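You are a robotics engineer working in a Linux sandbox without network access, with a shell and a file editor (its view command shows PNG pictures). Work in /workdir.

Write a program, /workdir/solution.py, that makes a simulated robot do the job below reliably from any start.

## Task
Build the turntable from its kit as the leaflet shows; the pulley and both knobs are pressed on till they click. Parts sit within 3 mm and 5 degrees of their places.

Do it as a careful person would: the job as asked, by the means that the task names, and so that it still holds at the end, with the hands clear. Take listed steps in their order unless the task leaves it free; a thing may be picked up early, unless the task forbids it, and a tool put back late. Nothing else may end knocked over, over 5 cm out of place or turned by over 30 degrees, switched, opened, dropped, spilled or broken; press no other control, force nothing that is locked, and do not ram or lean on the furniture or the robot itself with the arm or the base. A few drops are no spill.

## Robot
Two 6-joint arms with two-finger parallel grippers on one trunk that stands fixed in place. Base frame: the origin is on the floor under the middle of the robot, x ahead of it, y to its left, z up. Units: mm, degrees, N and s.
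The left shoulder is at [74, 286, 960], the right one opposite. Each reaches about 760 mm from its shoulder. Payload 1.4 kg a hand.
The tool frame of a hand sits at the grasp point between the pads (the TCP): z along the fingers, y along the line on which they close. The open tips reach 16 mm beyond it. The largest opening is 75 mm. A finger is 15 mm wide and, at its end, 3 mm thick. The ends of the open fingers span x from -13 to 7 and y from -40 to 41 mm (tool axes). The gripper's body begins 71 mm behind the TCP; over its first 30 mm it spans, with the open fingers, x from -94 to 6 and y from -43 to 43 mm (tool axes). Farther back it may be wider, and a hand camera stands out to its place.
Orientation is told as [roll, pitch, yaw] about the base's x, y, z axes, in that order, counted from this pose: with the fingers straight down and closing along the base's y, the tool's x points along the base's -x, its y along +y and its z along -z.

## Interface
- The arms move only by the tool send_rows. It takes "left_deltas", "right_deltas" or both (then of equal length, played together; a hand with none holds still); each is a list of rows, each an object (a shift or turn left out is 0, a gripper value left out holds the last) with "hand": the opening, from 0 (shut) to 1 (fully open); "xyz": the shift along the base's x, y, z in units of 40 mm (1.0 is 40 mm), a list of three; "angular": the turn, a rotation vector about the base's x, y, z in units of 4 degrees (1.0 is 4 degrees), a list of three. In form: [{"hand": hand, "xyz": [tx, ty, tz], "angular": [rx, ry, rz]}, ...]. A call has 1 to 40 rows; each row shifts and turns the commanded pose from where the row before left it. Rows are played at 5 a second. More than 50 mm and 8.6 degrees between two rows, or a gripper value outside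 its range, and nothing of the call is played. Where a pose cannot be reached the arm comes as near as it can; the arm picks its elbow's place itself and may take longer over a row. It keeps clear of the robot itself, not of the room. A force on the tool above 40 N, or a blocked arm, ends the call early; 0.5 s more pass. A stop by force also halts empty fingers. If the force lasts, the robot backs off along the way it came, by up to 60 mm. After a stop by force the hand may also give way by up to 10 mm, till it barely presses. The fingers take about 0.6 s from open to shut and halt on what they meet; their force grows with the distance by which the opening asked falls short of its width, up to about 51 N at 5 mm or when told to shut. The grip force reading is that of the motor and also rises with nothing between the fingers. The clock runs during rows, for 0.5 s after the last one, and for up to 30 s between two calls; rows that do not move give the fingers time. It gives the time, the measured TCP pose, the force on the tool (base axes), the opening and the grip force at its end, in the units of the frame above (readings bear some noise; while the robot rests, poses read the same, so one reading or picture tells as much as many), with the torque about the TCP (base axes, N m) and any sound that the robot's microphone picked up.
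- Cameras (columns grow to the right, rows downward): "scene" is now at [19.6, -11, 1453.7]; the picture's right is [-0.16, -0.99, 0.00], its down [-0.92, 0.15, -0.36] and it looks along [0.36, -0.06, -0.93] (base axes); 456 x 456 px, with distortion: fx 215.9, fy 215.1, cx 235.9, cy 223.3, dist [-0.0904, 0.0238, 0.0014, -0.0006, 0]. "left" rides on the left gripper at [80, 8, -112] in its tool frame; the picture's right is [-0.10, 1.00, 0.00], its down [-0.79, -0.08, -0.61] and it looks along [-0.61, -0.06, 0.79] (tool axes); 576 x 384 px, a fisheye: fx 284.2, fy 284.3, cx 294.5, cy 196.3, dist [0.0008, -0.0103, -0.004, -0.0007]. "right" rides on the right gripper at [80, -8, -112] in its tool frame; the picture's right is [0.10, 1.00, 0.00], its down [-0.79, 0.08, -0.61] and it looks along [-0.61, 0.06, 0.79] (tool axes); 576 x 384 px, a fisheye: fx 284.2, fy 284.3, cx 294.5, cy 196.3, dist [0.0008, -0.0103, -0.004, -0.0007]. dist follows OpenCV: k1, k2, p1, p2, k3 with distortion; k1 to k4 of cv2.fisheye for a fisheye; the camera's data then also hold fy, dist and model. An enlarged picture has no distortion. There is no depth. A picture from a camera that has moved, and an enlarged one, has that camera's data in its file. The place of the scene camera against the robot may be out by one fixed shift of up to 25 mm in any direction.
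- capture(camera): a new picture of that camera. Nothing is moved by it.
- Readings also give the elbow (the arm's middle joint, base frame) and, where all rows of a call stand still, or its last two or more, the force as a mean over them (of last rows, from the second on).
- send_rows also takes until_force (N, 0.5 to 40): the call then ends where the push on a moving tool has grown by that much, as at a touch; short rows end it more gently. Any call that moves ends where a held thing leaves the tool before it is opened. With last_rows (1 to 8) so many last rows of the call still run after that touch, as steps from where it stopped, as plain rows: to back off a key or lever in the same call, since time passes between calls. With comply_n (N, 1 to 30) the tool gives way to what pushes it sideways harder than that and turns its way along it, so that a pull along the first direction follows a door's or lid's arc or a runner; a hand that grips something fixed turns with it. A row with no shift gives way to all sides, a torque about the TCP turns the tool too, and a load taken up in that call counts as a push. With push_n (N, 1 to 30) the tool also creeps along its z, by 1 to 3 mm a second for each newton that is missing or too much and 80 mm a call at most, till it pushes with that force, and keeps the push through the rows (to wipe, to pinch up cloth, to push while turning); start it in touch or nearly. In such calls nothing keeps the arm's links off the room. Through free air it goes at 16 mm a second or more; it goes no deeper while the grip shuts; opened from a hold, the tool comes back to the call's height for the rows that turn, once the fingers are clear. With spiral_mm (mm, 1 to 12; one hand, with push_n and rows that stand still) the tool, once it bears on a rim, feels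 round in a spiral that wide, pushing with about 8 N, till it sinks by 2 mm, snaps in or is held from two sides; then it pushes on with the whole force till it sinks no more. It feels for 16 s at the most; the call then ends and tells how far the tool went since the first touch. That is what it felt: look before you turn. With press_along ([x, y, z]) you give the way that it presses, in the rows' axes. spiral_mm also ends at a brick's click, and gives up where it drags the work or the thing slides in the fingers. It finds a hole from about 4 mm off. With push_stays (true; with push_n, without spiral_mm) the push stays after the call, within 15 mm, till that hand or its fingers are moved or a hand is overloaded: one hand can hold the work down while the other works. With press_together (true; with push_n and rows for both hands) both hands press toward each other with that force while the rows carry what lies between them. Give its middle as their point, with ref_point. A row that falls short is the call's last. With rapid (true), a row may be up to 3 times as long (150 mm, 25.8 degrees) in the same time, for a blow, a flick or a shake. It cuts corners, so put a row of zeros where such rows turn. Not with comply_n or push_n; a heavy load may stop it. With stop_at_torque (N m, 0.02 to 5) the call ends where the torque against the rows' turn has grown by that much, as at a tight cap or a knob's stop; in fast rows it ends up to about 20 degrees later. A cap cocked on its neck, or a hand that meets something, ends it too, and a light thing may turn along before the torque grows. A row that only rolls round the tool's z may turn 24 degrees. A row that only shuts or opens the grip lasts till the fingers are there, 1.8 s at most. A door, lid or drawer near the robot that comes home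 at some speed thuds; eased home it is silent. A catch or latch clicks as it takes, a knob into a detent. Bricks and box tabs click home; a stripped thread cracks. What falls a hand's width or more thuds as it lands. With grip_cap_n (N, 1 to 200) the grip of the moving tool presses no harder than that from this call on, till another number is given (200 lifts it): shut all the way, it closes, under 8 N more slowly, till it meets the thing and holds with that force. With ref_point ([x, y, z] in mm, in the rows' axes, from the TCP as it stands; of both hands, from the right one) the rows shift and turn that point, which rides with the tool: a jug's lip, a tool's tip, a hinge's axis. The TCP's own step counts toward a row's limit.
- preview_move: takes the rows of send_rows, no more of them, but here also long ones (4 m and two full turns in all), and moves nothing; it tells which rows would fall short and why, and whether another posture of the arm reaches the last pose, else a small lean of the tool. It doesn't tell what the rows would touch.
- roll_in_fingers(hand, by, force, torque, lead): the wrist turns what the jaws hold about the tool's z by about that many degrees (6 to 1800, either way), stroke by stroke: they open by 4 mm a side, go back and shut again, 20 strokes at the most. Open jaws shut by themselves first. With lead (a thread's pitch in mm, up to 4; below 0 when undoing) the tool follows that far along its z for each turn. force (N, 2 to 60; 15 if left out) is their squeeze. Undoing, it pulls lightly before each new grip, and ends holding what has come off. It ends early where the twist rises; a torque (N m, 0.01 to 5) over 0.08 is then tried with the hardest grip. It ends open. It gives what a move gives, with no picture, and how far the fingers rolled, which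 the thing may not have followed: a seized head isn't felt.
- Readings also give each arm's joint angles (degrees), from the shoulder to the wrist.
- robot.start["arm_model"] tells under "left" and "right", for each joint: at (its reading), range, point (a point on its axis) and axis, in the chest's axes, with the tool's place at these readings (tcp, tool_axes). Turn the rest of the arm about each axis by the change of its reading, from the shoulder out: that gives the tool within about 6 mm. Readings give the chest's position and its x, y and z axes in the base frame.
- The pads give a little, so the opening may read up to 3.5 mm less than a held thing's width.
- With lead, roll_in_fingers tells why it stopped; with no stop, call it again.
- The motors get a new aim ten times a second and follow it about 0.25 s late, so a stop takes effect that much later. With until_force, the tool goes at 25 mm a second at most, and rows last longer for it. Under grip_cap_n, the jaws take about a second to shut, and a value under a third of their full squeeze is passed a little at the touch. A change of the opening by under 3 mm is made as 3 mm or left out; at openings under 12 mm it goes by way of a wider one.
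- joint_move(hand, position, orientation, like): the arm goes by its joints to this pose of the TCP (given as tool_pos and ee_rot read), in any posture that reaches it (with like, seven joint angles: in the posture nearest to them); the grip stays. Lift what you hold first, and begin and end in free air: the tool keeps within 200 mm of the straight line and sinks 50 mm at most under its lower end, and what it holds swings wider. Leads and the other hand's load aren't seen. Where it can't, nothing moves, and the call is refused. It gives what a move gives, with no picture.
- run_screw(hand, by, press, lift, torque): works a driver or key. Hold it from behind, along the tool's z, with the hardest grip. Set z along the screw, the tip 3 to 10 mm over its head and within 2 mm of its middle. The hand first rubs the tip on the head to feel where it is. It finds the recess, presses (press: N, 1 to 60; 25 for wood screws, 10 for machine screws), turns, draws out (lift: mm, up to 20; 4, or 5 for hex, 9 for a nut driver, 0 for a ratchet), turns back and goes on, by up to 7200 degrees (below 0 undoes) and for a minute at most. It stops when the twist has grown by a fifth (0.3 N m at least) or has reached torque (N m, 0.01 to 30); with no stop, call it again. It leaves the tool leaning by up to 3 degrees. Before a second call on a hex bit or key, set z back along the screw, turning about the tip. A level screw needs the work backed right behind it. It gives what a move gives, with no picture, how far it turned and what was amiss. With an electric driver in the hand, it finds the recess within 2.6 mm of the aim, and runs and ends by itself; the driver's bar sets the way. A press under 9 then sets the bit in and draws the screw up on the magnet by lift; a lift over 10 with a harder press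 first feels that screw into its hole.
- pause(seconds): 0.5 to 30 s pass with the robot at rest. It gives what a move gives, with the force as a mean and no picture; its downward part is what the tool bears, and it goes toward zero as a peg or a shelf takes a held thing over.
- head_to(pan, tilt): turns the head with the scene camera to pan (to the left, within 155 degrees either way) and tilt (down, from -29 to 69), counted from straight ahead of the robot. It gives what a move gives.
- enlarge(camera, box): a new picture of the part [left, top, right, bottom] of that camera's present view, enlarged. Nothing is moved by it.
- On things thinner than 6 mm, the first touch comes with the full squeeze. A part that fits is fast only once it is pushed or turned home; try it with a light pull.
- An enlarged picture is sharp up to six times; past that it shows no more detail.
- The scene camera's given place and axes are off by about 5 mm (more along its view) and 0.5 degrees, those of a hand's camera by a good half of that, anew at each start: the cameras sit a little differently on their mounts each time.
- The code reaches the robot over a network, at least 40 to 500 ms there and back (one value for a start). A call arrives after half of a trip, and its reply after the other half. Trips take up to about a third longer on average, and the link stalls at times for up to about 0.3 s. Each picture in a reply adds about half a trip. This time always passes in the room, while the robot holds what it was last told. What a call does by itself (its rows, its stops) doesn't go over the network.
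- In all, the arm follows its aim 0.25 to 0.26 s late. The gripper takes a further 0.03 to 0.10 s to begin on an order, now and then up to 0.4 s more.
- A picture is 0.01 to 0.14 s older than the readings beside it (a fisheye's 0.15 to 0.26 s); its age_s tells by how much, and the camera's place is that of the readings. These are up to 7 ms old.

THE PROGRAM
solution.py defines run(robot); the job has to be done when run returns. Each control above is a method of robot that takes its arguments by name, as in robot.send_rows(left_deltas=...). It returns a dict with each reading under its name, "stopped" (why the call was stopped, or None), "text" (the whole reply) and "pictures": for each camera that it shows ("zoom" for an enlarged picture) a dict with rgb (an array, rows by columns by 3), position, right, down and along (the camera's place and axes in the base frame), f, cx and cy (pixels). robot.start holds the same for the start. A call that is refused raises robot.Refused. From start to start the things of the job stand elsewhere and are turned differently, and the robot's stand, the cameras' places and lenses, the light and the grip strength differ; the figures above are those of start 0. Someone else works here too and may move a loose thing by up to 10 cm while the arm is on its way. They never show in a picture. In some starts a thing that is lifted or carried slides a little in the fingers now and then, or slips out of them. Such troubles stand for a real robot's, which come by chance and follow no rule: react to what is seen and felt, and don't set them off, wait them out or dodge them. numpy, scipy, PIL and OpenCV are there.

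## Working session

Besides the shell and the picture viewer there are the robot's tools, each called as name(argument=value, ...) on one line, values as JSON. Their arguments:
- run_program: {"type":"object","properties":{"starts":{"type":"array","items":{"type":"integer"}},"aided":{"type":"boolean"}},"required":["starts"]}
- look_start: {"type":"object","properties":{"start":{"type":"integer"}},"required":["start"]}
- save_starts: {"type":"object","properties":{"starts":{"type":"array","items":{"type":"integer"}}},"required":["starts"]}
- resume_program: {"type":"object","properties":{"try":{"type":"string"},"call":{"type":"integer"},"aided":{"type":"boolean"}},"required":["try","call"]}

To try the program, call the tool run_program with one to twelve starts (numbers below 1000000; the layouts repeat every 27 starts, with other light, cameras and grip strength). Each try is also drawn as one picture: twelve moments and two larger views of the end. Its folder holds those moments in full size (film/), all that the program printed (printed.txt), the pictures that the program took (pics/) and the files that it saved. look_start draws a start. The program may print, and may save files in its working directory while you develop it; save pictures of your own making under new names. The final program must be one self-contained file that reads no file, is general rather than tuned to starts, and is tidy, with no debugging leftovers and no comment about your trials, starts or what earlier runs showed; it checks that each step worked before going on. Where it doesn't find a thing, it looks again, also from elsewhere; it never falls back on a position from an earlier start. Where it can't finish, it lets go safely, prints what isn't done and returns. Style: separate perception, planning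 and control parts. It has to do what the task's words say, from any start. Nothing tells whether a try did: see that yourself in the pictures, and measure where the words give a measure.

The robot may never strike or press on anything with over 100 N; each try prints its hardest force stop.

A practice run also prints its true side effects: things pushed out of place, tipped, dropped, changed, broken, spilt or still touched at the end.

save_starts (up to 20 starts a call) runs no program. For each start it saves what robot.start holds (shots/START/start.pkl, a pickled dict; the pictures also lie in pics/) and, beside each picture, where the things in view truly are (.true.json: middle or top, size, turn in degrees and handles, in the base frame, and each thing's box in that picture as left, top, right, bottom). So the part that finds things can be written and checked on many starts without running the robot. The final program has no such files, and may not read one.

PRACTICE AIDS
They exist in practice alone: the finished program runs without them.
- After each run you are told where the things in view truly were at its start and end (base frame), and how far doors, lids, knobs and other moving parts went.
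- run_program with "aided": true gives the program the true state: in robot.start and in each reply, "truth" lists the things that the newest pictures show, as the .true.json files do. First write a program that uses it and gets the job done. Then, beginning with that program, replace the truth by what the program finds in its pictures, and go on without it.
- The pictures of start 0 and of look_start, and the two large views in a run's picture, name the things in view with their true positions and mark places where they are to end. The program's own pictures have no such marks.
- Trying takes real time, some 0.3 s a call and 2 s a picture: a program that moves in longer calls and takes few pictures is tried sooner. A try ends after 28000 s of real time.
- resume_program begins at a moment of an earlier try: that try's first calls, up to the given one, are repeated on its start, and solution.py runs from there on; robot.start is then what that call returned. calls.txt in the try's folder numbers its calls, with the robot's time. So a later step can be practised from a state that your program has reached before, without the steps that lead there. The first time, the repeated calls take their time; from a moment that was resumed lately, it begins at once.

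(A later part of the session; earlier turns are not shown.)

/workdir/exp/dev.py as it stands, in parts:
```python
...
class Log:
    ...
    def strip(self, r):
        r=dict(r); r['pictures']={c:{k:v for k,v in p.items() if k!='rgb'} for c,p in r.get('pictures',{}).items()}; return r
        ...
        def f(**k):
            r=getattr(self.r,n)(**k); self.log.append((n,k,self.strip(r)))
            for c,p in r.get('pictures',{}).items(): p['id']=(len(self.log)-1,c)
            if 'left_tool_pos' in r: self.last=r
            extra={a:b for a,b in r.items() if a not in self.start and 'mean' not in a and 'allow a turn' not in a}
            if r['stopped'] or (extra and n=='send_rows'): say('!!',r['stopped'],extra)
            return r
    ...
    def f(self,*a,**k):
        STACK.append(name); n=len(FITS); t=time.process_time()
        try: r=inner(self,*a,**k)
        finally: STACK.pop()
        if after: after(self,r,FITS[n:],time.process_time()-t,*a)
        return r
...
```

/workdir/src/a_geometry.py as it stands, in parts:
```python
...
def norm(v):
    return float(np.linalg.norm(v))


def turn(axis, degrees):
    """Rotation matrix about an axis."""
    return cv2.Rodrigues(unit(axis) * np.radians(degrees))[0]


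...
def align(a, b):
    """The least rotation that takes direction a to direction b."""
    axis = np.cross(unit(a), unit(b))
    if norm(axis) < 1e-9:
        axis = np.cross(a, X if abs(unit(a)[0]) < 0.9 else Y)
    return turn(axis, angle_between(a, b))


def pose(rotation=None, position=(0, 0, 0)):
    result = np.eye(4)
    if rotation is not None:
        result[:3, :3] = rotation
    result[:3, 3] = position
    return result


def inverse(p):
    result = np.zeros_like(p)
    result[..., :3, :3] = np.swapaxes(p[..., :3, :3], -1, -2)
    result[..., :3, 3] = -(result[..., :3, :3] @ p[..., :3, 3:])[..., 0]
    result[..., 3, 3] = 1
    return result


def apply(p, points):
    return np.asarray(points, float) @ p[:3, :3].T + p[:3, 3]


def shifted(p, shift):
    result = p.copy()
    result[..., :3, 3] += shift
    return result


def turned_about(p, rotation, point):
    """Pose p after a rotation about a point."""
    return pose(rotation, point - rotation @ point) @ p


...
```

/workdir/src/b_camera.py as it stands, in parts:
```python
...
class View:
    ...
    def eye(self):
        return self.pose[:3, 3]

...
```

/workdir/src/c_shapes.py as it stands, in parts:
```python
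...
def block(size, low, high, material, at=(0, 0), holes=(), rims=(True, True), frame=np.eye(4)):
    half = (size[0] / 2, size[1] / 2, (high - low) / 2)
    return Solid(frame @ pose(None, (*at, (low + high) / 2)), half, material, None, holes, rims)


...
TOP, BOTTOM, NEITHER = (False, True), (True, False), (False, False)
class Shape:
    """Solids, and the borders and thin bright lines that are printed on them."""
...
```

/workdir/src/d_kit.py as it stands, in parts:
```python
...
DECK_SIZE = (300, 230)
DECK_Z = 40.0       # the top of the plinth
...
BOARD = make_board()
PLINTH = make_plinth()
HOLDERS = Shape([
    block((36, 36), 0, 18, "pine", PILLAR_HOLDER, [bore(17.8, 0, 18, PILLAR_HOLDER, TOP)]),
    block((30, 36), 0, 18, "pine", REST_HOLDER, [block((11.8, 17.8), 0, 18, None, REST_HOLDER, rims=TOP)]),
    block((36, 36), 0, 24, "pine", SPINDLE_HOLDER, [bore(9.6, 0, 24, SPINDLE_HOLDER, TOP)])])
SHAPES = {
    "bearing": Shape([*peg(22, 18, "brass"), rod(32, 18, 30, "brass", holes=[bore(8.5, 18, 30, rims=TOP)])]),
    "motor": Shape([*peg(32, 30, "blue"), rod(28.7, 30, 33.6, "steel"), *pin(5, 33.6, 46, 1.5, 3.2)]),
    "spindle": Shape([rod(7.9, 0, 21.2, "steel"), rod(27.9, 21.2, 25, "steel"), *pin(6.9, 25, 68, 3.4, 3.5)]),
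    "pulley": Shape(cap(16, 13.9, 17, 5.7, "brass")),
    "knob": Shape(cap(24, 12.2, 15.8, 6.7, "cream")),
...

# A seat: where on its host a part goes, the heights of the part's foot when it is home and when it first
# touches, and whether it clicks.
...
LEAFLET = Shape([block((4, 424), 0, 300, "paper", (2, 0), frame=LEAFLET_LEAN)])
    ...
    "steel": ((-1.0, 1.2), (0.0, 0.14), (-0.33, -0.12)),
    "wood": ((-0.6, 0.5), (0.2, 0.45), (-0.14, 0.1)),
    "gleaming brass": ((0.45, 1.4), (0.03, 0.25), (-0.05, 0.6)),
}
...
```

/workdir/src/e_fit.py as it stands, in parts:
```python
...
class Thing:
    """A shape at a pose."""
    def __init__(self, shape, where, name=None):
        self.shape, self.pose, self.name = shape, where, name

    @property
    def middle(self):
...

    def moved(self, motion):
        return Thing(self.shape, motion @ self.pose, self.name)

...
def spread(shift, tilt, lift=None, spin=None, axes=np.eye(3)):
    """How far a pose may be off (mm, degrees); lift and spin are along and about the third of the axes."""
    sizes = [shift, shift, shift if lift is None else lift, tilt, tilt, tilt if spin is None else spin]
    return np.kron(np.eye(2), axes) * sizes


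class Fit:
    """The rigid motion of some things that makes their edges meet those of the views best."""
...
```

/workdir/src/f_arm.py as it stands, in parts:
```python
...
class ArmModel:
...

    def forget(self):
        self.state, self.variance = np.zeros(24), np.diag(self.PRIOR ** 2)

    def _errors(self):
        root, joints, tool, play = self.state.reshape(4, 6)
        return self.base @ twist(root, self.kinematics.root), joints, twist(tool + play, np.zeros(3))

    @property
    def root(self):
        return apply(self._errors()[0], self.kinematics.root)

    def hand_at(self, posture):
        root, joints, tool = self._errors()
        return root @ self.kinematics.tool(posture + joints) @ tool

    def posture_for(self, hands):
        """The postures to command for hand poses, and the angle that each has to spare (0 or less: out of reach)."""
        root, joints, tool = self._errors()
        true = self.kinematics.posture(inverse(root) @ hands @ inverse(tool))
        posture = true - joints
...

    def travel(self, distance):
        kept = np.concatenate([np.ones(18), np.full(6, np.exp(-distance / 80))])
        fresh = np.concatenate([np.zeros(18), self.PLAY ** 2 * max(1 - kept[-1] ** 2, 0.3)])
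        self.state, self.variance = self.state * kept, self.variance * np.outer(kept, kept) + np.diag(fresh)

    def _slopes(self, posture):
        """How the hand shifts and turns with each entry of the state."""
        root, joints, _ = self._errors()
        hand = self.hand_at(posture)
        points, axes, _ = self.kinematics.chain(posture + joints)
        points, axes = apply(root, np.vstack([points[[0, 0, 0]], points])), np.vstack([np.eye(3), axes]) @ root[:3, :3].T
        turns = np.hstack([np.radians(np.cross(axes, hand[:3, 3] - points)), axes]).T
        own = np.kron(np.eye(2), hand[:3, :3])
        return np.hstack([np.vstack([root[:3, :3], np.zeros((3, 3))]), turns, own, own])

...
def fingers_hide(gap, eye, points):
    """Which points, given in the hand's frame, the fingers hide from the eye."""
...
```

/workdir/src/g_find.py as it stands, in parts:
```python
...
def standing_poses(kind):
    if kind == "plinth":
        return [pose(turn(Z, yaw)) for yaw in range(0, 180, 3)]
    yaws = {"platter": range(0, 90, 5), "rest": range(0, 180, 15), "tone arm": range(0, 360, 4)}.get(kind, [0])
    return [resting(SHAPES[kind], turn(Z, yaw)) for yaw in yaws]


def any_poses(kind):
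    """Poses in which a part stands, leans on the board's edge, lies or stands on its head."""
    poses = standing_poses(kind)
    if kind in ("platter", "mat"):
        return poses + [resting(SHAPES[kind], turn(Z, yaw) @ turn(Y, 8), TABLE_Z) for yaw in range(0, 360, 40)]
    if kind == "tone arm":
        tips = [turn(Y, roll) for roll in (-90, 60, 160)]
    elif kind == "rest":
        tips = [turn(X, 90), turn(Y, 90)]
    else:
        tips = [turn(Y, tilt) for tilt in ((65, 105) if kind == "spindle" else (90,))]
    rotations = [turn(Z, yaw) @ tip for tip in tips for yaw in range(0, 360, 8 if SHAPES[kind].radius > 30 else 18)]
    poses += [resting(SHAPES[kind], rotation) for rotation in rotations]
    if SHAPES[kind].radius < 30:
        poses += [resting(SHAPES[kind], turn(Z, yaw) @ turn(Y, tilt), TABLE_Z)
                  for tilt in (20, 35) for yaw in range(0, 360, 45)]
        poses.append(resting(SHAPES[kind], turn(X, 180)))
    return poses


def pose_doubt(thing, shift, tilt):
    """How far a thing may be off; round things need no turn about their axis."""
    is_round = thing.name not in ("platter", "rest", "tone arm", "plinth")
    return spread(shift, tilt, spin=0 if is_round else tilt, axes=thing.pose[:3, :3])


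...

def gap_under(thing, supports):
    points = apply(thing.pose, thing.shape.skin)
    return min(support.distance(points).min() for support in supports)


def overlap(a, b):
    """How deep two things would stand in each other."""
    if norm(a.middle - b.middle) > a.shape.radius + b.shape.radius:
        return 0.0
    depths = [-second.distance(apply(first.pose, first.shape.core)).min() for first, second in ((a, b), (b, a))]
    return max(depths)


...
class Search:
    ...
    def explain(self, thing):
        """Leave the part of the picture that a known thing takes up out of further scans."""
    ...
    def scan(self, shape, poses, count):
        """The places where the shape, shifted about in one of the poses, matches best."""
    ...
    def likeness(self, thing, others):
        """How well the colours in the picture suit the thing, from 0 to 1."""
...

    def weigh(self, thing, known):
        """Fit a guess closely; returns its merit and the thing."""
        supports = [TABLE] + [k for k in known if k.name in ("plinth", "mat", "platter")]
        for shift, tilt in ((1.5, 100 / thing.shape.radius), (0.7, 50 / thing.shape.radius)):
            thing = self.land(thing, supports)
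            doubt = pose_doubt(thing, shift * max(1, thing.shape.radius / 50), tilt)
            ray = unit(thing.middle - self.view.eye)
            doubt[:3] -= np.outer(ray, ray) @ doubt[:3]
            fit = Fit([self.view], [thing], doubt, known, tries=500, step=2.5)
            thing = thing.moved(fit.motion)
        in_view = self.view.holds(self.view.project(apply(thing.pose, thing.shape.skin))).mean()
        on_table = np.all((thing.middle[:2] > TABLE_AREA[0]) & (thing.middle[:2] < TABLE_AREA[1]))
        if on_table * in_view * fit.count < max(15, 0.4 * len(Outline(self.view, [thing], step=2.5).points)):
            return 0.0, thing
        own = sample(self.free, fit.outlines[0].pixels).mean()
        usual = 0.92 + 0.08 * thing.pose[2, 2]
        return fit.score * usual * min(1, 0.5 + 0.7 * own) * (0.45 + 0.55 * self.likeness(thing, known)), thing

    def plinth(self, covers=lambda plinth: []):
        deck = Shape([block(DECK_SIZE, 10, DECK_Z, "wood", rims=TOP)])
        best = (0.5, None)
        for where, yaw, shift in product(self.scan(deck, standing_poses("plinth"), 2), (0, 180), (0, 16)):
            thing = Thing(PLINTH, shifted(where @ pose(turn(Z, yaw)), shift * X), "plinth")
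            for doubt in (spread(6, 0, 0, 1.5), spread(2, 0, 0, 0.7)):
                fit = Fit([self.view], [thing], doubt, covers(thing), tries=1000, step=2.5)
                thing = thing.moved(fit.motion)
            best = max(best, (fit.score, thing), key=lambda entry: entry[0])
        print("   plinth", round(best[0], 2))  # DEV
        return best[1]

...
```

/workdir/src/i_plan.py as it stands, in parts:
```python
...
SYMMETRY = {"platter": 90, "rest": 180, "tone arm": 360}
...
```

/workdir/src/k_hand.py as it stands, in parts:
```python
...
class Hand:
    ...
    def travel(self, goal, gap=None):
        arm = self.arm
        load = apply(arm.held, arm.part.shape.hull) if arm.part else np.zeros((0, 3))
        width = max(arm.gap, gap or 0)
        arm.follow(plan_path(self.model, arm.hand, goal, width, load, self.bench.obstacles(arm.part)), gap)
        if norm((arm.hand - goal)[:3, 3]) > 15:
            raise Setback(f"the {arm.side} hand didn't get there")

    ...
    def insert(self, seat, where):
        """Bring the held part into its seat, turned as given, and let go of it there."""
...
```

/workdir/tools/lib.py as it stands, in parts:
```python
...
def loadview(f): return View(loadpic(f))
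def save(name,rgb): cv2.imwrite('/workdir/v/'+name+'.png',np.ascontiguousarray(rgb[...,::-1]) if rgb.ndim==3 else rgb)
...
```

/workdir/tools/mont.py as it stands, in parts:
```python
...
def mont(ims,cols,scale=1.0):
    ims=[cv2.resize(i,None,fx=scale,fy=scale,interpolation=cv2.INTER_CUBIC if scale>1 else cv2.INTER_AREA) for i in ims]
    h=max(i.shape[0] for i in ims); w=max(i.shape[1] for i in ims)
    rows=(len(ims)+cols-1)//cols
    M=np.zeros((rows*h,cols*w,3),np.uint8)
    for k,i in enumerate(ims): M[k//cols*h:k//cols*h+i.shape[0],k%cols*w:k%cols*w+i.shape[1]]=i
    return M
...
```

View /workdir/v/m.png

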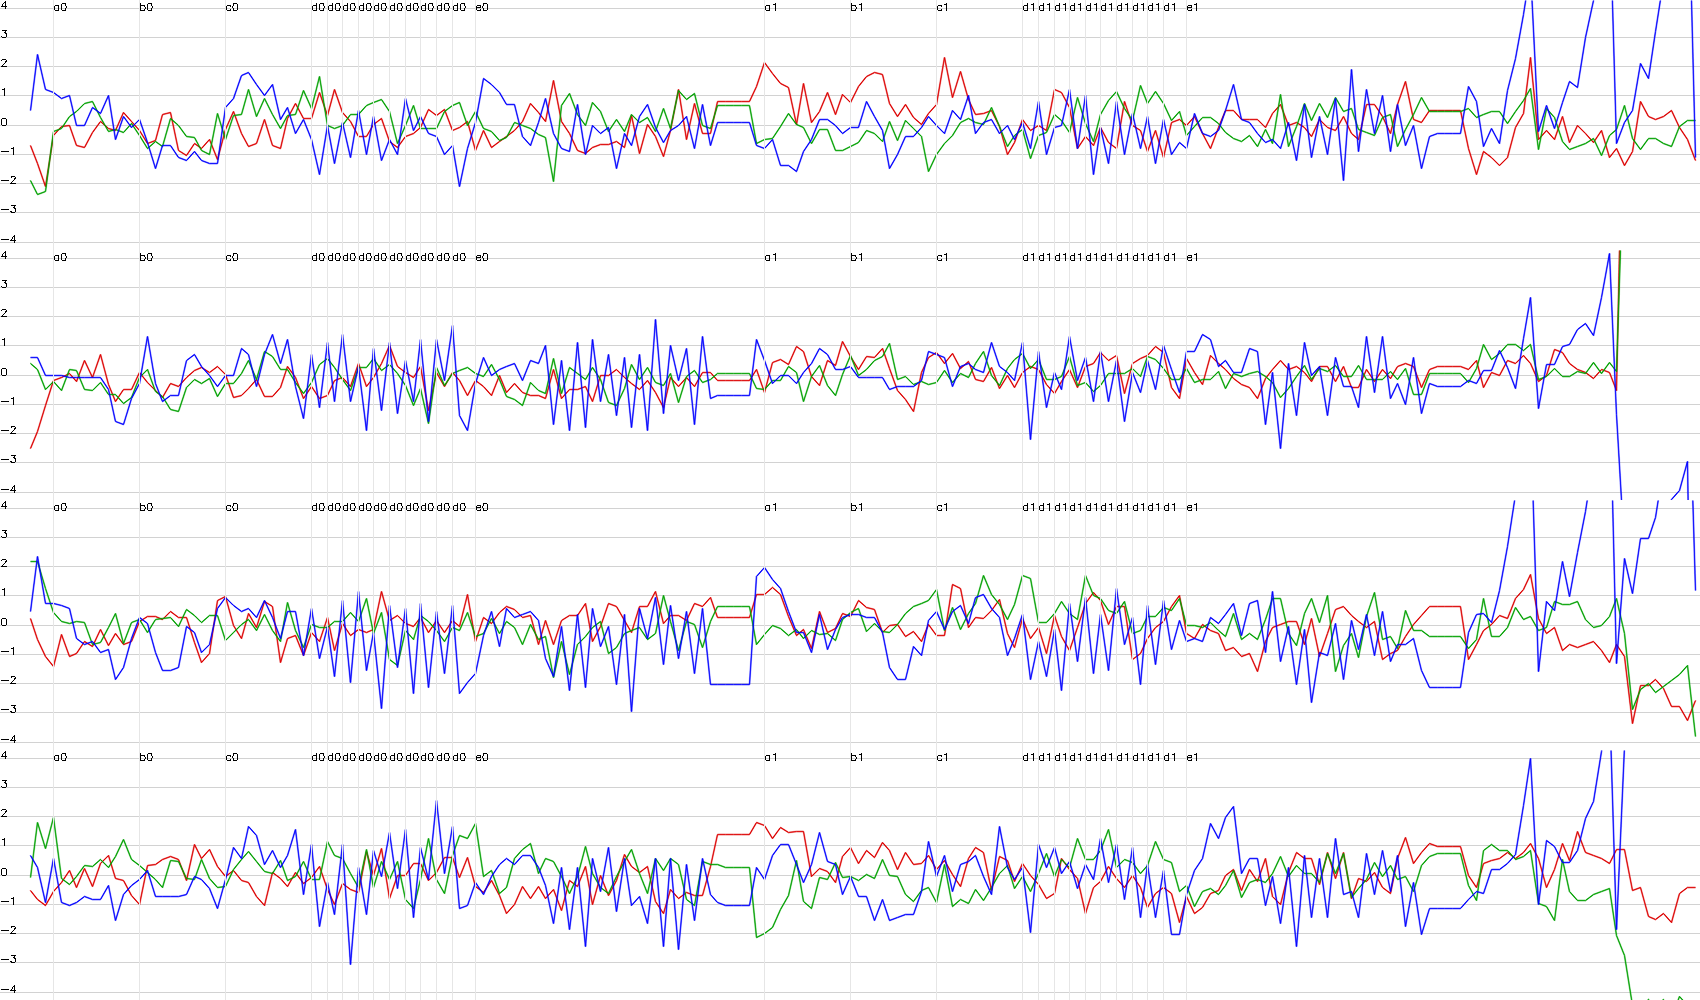

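```bash
cd /workdir && ls runs/011_start23/pics | grep -E "^(30[3-7]|69[0-2])_.*png"; cat tools/mont.py; python3 - <<'E'
import sys; sys.path.insert(0,'/workdir/tools')
from lib import *
fs=[glob.glob(f'runs/011_start23/pics/{n}_*.png') for n in (306,307,374,691,692,753)]
print(fs)
ims=[cv2.imread(f[0])[...,::-1] for f in fs if f]; print([i.shape for i in ims])
save('m',mont(ims,3,0.9))
E
```

```text
304_right.png
305_zoom.png
307_right.png
691_right.png
692_zoom.png
import sys,cv2,numpy as np
def mont(ims,cols,scale=1.0):
    ims=[cv2.resize(i,None,fx=scale,fy=scale,interpolation=cv2.INTER_CUBIC if scale>1 else cv2.INTER_AREA) for i in ims]
    h=max(i.shape[0] for i in ims); w=max(i.shape[1] for i in ims)
    rows=(len(ims)+cols-1)//cols
    M=np.zeros((rows*h,cols*w,3),np.uint8)
    for k,i in enumerate(ims): M[k//cols*h:k//cols*h+i.shape[0],k%cols*w:k%cols*w+i.shape[1]]=i
    return M
if __name__=='__main__':
    out=sys.argv[1]; cols=int(sys.argv[2]); sc=float(sys.argv[3])
    ims=[]
    for f in sys.argv[4:]:
        i=cv2.imread(f); cv2.putText(i,f.split('/')[-1][:-4],(2,12),0,0.4,(0,255,255),1); ims.append(i)
    cv2.imwrite(out,mont(ims,cols,sc))
[[], ['runs/011_start23/pics/307_right.png'], ['runs/011_start23/pics/374_right.png'], ['runs/011_start23/pics/691_right.png'], ['runs/011_start23/pics/692_zoom.png'], ['runs/011_start23/pics/753_right.png']]
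[(384, 576, 3), (384, 576, 3), (384, 576, 3), (576, 576, 3), (384, 576, 3)]
```

```bash
cd /workdir && sed -n '1,20p;300,309p' runs/011_start23/calls.txt | tr '\n' ';'; ls runs/011_start23/pics | grep png | head -24 | tr '\n' ' '; ls runs/011_start23/pics | grep -c png; ls runs/011_start23/pics | grep png | tail -5;  grep -c "capture\|enlarge" runs/011_start23/calls.txt; sed -n 343,350p runs/011_start23/printed.txt | cut -c1-200
```

```text
1 6.3 s send_rows;2 10.3 s send_rows;3 11.8 s head_to;4 12.2 s capture;5 12.9 s enlarge;6 13.5 s enlarge;7 14.2 s enlarge;8 14.8 s enlarge;9 15.3 s enlarge;10 15.9 s enlarge;11 16.5 s enlarge;12 17.1 s enlarge;13 17.7 s enlarge;14 18.3 s enlarge;15 41.0 s send_rows;16 41.4 s capture;17 42.0 s enlarge;18 42.6 s capture;19 46.5 s send_rows;20 46.9 s capture;300 436.6 s capture;301 437.3 s enlarge;302 440.1 s send_rows;303 441.8 s send_rows;304 443.7 s send_rows;305 444.9 s send_rows;306 445.3 s capture;307 446.0 s enlarge;308 449.7 s send_rows;309 450.2 s capture;000_left.png 000_right.png 000_scene.png 006_scene.png 007_zoom.png 008_zoom.png 009_zoom.png 010_zoom.png 011_zoom.png 012_zoom.png 013_zoom.png 014_zoom.png 015_zoom.png 017_zoom.png 020_left.png 021_zoom.png 022_left.png 025_left.png 026_zoom.png 027_left.png 030_left.png 035_right.png 036_zoom.png 037_right.png 516
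853_zoom.png
855_left.png
856_zoom.png
861_left.png
862_zoom.png
513
 301  436   lower to 23.7 short 17.1 F [ 1.   0.8 28. ] 
 302  440 !! None {"right joints allow a turn about the tool's z of": [110.0, -120.0]}
 303  442 !! None {"right joints allow a turn about the tool's z of": [110.0, -120.0]}
 304  444 !! None {"right joints allow a turn about the tool's z of": [110.0, -120.0]}
 305  445 !! None {"right joints allow a turn about the tool's z of": [110.0, -120.0]}
 306  445     loc #265 0.68/769 [-174.6  -18.5   86.9] d [-1.7 -0.2 -3.2] 0.8 F [ 0.1  0.6 -1.4] gap 74.9
 307  445   result #266 0.32/358 knob [-127.4  -90.    43.4] t1.9 yaw 29.8
tone knob: fitted
```

```bash
cd /workdir && cat >> tools/lib.py <<'E'
class Run:
    def __init__(s,d):
        s.d=d=glob.glob(f'/workdir/runs/{d}')[-1]; calls=[l.split() for l in open(d+'/calls.txt') if l.strip()]
        s.pic=dict(zip([int(c[0]) for c in calls if c[3] in('capture','enlarge')],sorted([f for f in glob.glob(d+'/pics/*.png') if '/000_' not in f],key=lambda f:int(os.path.basename(f).split('_')[0]))))
        if os.path.exists(d+'/log.pkl'): s.log,s.fits=pickle.load(open(d+'/log.pkl','rb'))
    def im(s,c): return cv2.imread(s.pic[c])[...,::-1].copy()
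    def things(s,L): return [Thing({'board':BOARD,'holders':HOLDERS,'plinth':PLINTH,'leaflet':LEAFLET,**SHAPES}[n],p,n) for n,p in L]
    def fit(s,n):
        f=s.fits[n]; V=[]
        for (c,_),p in f['views']:
            v=loadview(s.pic[c]); v.pose=p; v.covered=lambda seen,pts,f=f: fingers_hide(f['gap'],f['mount'][:3,3],apply(f['mount']@inverse(seen.pose),pts)); V.append(v)
        return f,V,s.things(f['things']),s.things(f['others'])
    def draw(s,n,k=-1,before=False):
        f,V,T,O=s.fit(n); im=draw(V[k],T if before else [t.moved(f['motion']) for t in T],O,step=6); cv2.putText(im,'%s #%d %s %.2f'%(s.d.split('/')[-1],n,f['what'],f['score']),(4,18),0,.6,(255,255,0),2); return im
E
python3 - <<'E'
import sys; sys.path.insert(0,'/workdir/tools')
from lib import *
R=Run('011_start23')
save('m',mont([R.im(c) for c in (301,307,374,683,692,753)],3,0.8))
E
```

```text
(no output)
```

View /workdir/v/m.png

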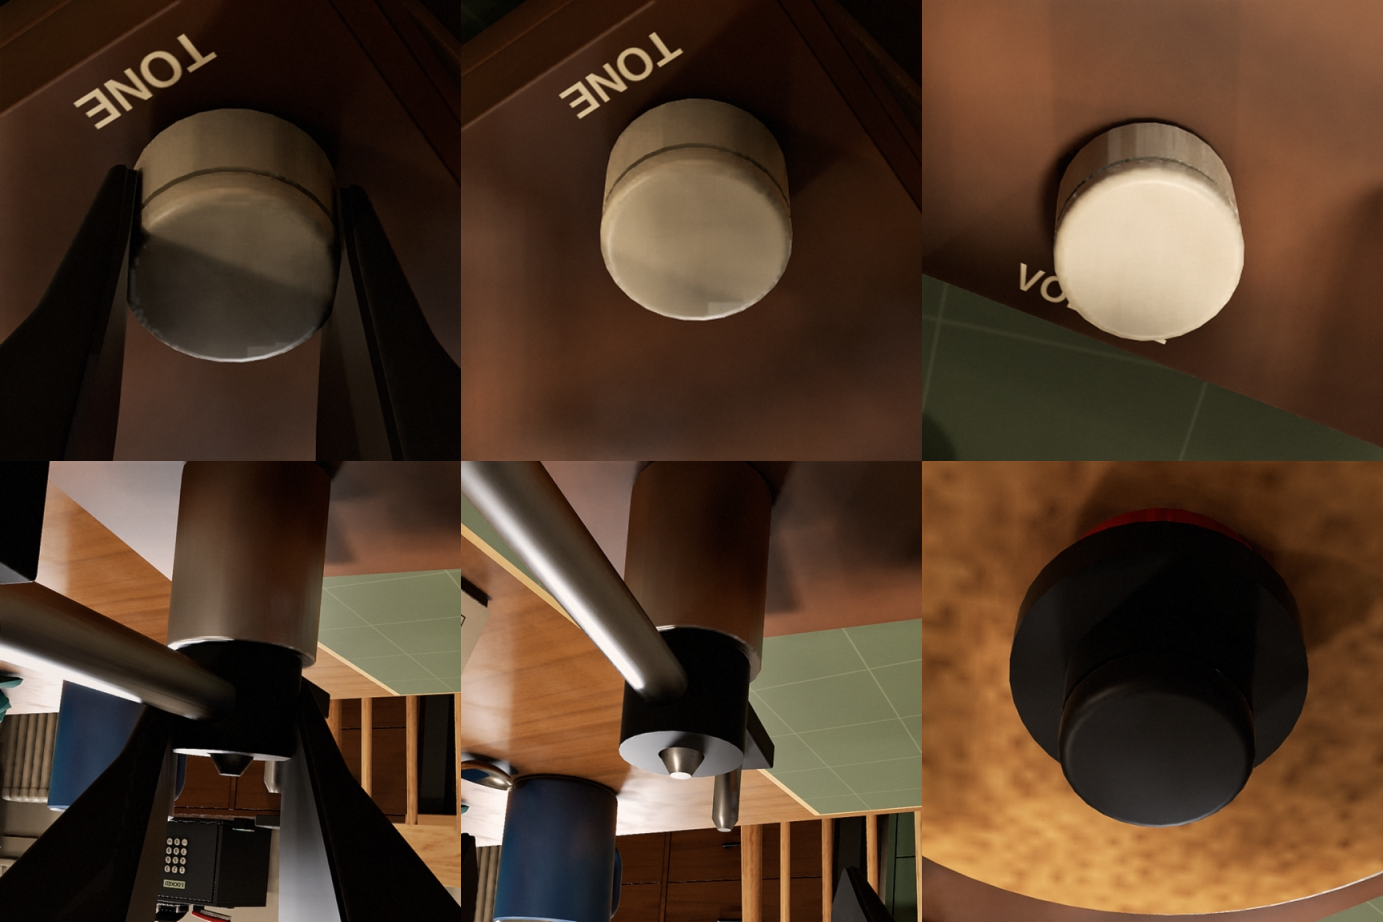

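```bash
cd /workdir && python3 - <<'E'
import re
def sub(f,a,b,n=1):
    s=open(f).read(); assert s.count(a)>=1,(f,a); assert n!=1 or s.count(a)==1,(f,a,s.count(a)); open(f,'w').write(s.replace(a,b))
open('tools/ed.py','w').write('''def sub(f,a,b,n=1):
    import glob
    f=glob.glob('/workdir/src/'+f+'_*.py')[0] if len(f)==1 else f
    s=open(f).read(); assert s.count(a)>=1,(f,a); assert n!=1 or s.count(a)==1,(f,a,s.count(a)); open(f,'w').write(s.replace(a,b))
def cut(f,a,b,new):
    import glob
    f=glob.glob('/workdir/src/'+f+'_*.py')[0] if len(f)==1 else f
    s=open(f).read(); i=s.index(a); j=s.index(b,i) if b else len(s); open(f,'w').write(s[:i]+new+s[j:])
''')
exec(open('tools/ed.py').read())
# kit
sub('d','''# A seat: where''','''SYMMETRY = {"platter": 90, "rest": 180, "tone arm": 360}        # the other parts are round
TWO_SIDED = ("idler", "ring", "platter")
LYING_TILT = {"bearing": 73, "spindle": 104, "weight": 117}     # the other parts lie level

# A seat: where''')
sub('d','''    "wood": ((-0.6, 0.5), (0.2, 0.45), (-0.14, 0.1)),\n''','')
# arm model: flex under load
cut('f','    def travel(self, distance):','    def _slopes','''    def travel(self, distance, strain):
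        """Take in that the hand has moved that far, and that the force on it has changed by that much."""
        kept = np.concatenate([np.ones(18), np.full(6, np.exp(-distance / 80))])
        share = max(1 - kept[-1] ** 2, 0.3) + (strain / 8) ** 2
        fresh = np.concatenate([np.zeros(18), share * self.PLAY ** 2])
        self.state, self.variance = self.state * kept, self.variance * np.outer(kept, kept) + np.diag(fresh)

''')
# things
sub('e','''        self.shape, self.pose, self.name = shape, where, name
''','''        self.shape, self.pose, self.name = shape, where, name
        self.seen_from = None
''')
sub('e','''    def moved(self, motion):''','''    @property
    def top(self):
        return apply(self.pose, self.shape.skin)[:, 2].max()

    def moved(self, motion):''')
# search
sub('g','''        tips = [turn(Y, tilt) for tilt in ((65, 105) if kind == "spindle" else (90,))]''','''        tips = [turn(Y, LYING_TILT.get(kind, 90))] + [turn(Y, 70 if kind == "spindle" else 95)] * (kind in LYING_TILT)''')
sub('g','''    is_round = thing.name not in ("platter", "rest", "tone arm", "plinth")
    return spread(shift, tilt, spin=0 if is_round else tilt, axes=thing.pose[:3, :3])''','''    return spread(shift, tilt, spin=tilt * (thing.name in SYMMETRY), axes=thing.pose[:3, :3])''')
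sub('g','''def gap_under(''','''def righted(thing):
    return thing.moved(turned_about(np.eye(4), align(thing.pose[:3, 2], Z), thing.middle))


def gap_under(''')
cut('g','    def plinth(self, covers',None,'''    def plinth(self, last=None, fitted=()):
        """The plinth; the parts that were fitted to it where it last stood hide some of it."""
        deck = Shape([block(DECK_SIZE, 10, DECK_Z, "wood", rims=TOP)])
        guesses = [shifted(where @ pose(turn(Z, yaw)), shift * X)
                   for where, yaw, shift in product(self.scan(deck, standing_poses("plinth"), 2), (0, 180), (0, 16))]
        best = (0.45, None)
        for where in guesses + ([last.pose] if last else []):
            thing = Thing(PLINTH, where, "plinth")
            for doubt in (spread(6, 0, 0, 1.5), spread(2, 0, 0, 0.7)):
                covers = [part.moved(thing.pose @ inverse(last.pose)) for part in fitted]
                fit = Fit([self.view], [thing], doubt, covers, tries=1000, step=2.5)
                thing = thing.moved(fit.motion)
            best = max(best, (fit.score, thing), key=lambda entry: entry[0])
        print("   plinth", round(best[0], 2))  # DEV
        return best[1]

    def parts(self, kinds, known, guesses=(), refuted=()):
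        """As many as can be found of the listed parts, standing ones first."""
        known, wanted, found = list(known), list(kinds), []
        weighed = [self.weigh(guess, known, refuted) for guess in guesses]
        for poses, count, enough in ((standing_poses, 3, 0.62), (any_poses, 12, 0.45)):
            for thing in known[1:]:
                self.explain(thing)
            for kind in sorted(set(wanted)):
                places = self.scan(SHAPES[kind], poses(kind), count + wanted.count(kind) - 1)
                weighed += [self.weigh(Thing(SHAPES[kind], where, kind), known, refuted) for where in places]
            self.weighed = weighed  # DEV
            for merit, thing in sorted(weighed, key=lambda entry: -entry[0] - 0.001 * entry[1].shape.radius):
                if merit > enough and thing.name in wanted and all(overlap(thing, k) < 2.5 for k in known[2:]):
                    wanted.remove(thing.name)
                    thing.merit = merit  # DEV
                    thing.seen_from = self.view.eye
                    known.append(thing)
                    found.append(thing)
        return found
''')
sub('g','''    def weigh(self, thing, known):
        """Fit a guess closely; returns its merit and the thing."""''','''    def weigh(self, thing, known, refuted):
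        """Fit a guess closely; returns its merit, which is less where such a guess has failed, and the thing."""''')
sub('g','''        return fit.score * usual * min(1, 0.5 + 0.7 * own) * (0.45 + 0.55 * self.likeness(thing, known)), thing''','''        merit = fit.score * usual * min(1, 0.5 + 0.7 * own) * (0.45 + 0.55 * self.likeness(thing, known))
        return merit - 0.14 * sum(r.name == thing.name and norm(r.middle - thing.middle) < 15 for r in refuted), thing''')
E
grep -n '"wood"' src/*.py
```

```text
src/d_kit.py:48:    solids = [block(DECK_SIZE, 10, DECK_Z, "wood", holes=holes, rims=TOP)]
src/g_find.py:163:                if solid.material not in ("wood", "cork"):
src/g_find.py:262:        deck = Shape([block(DECK_SIZE, 10, DECK_Z, "wood", rims=TOP)])
```

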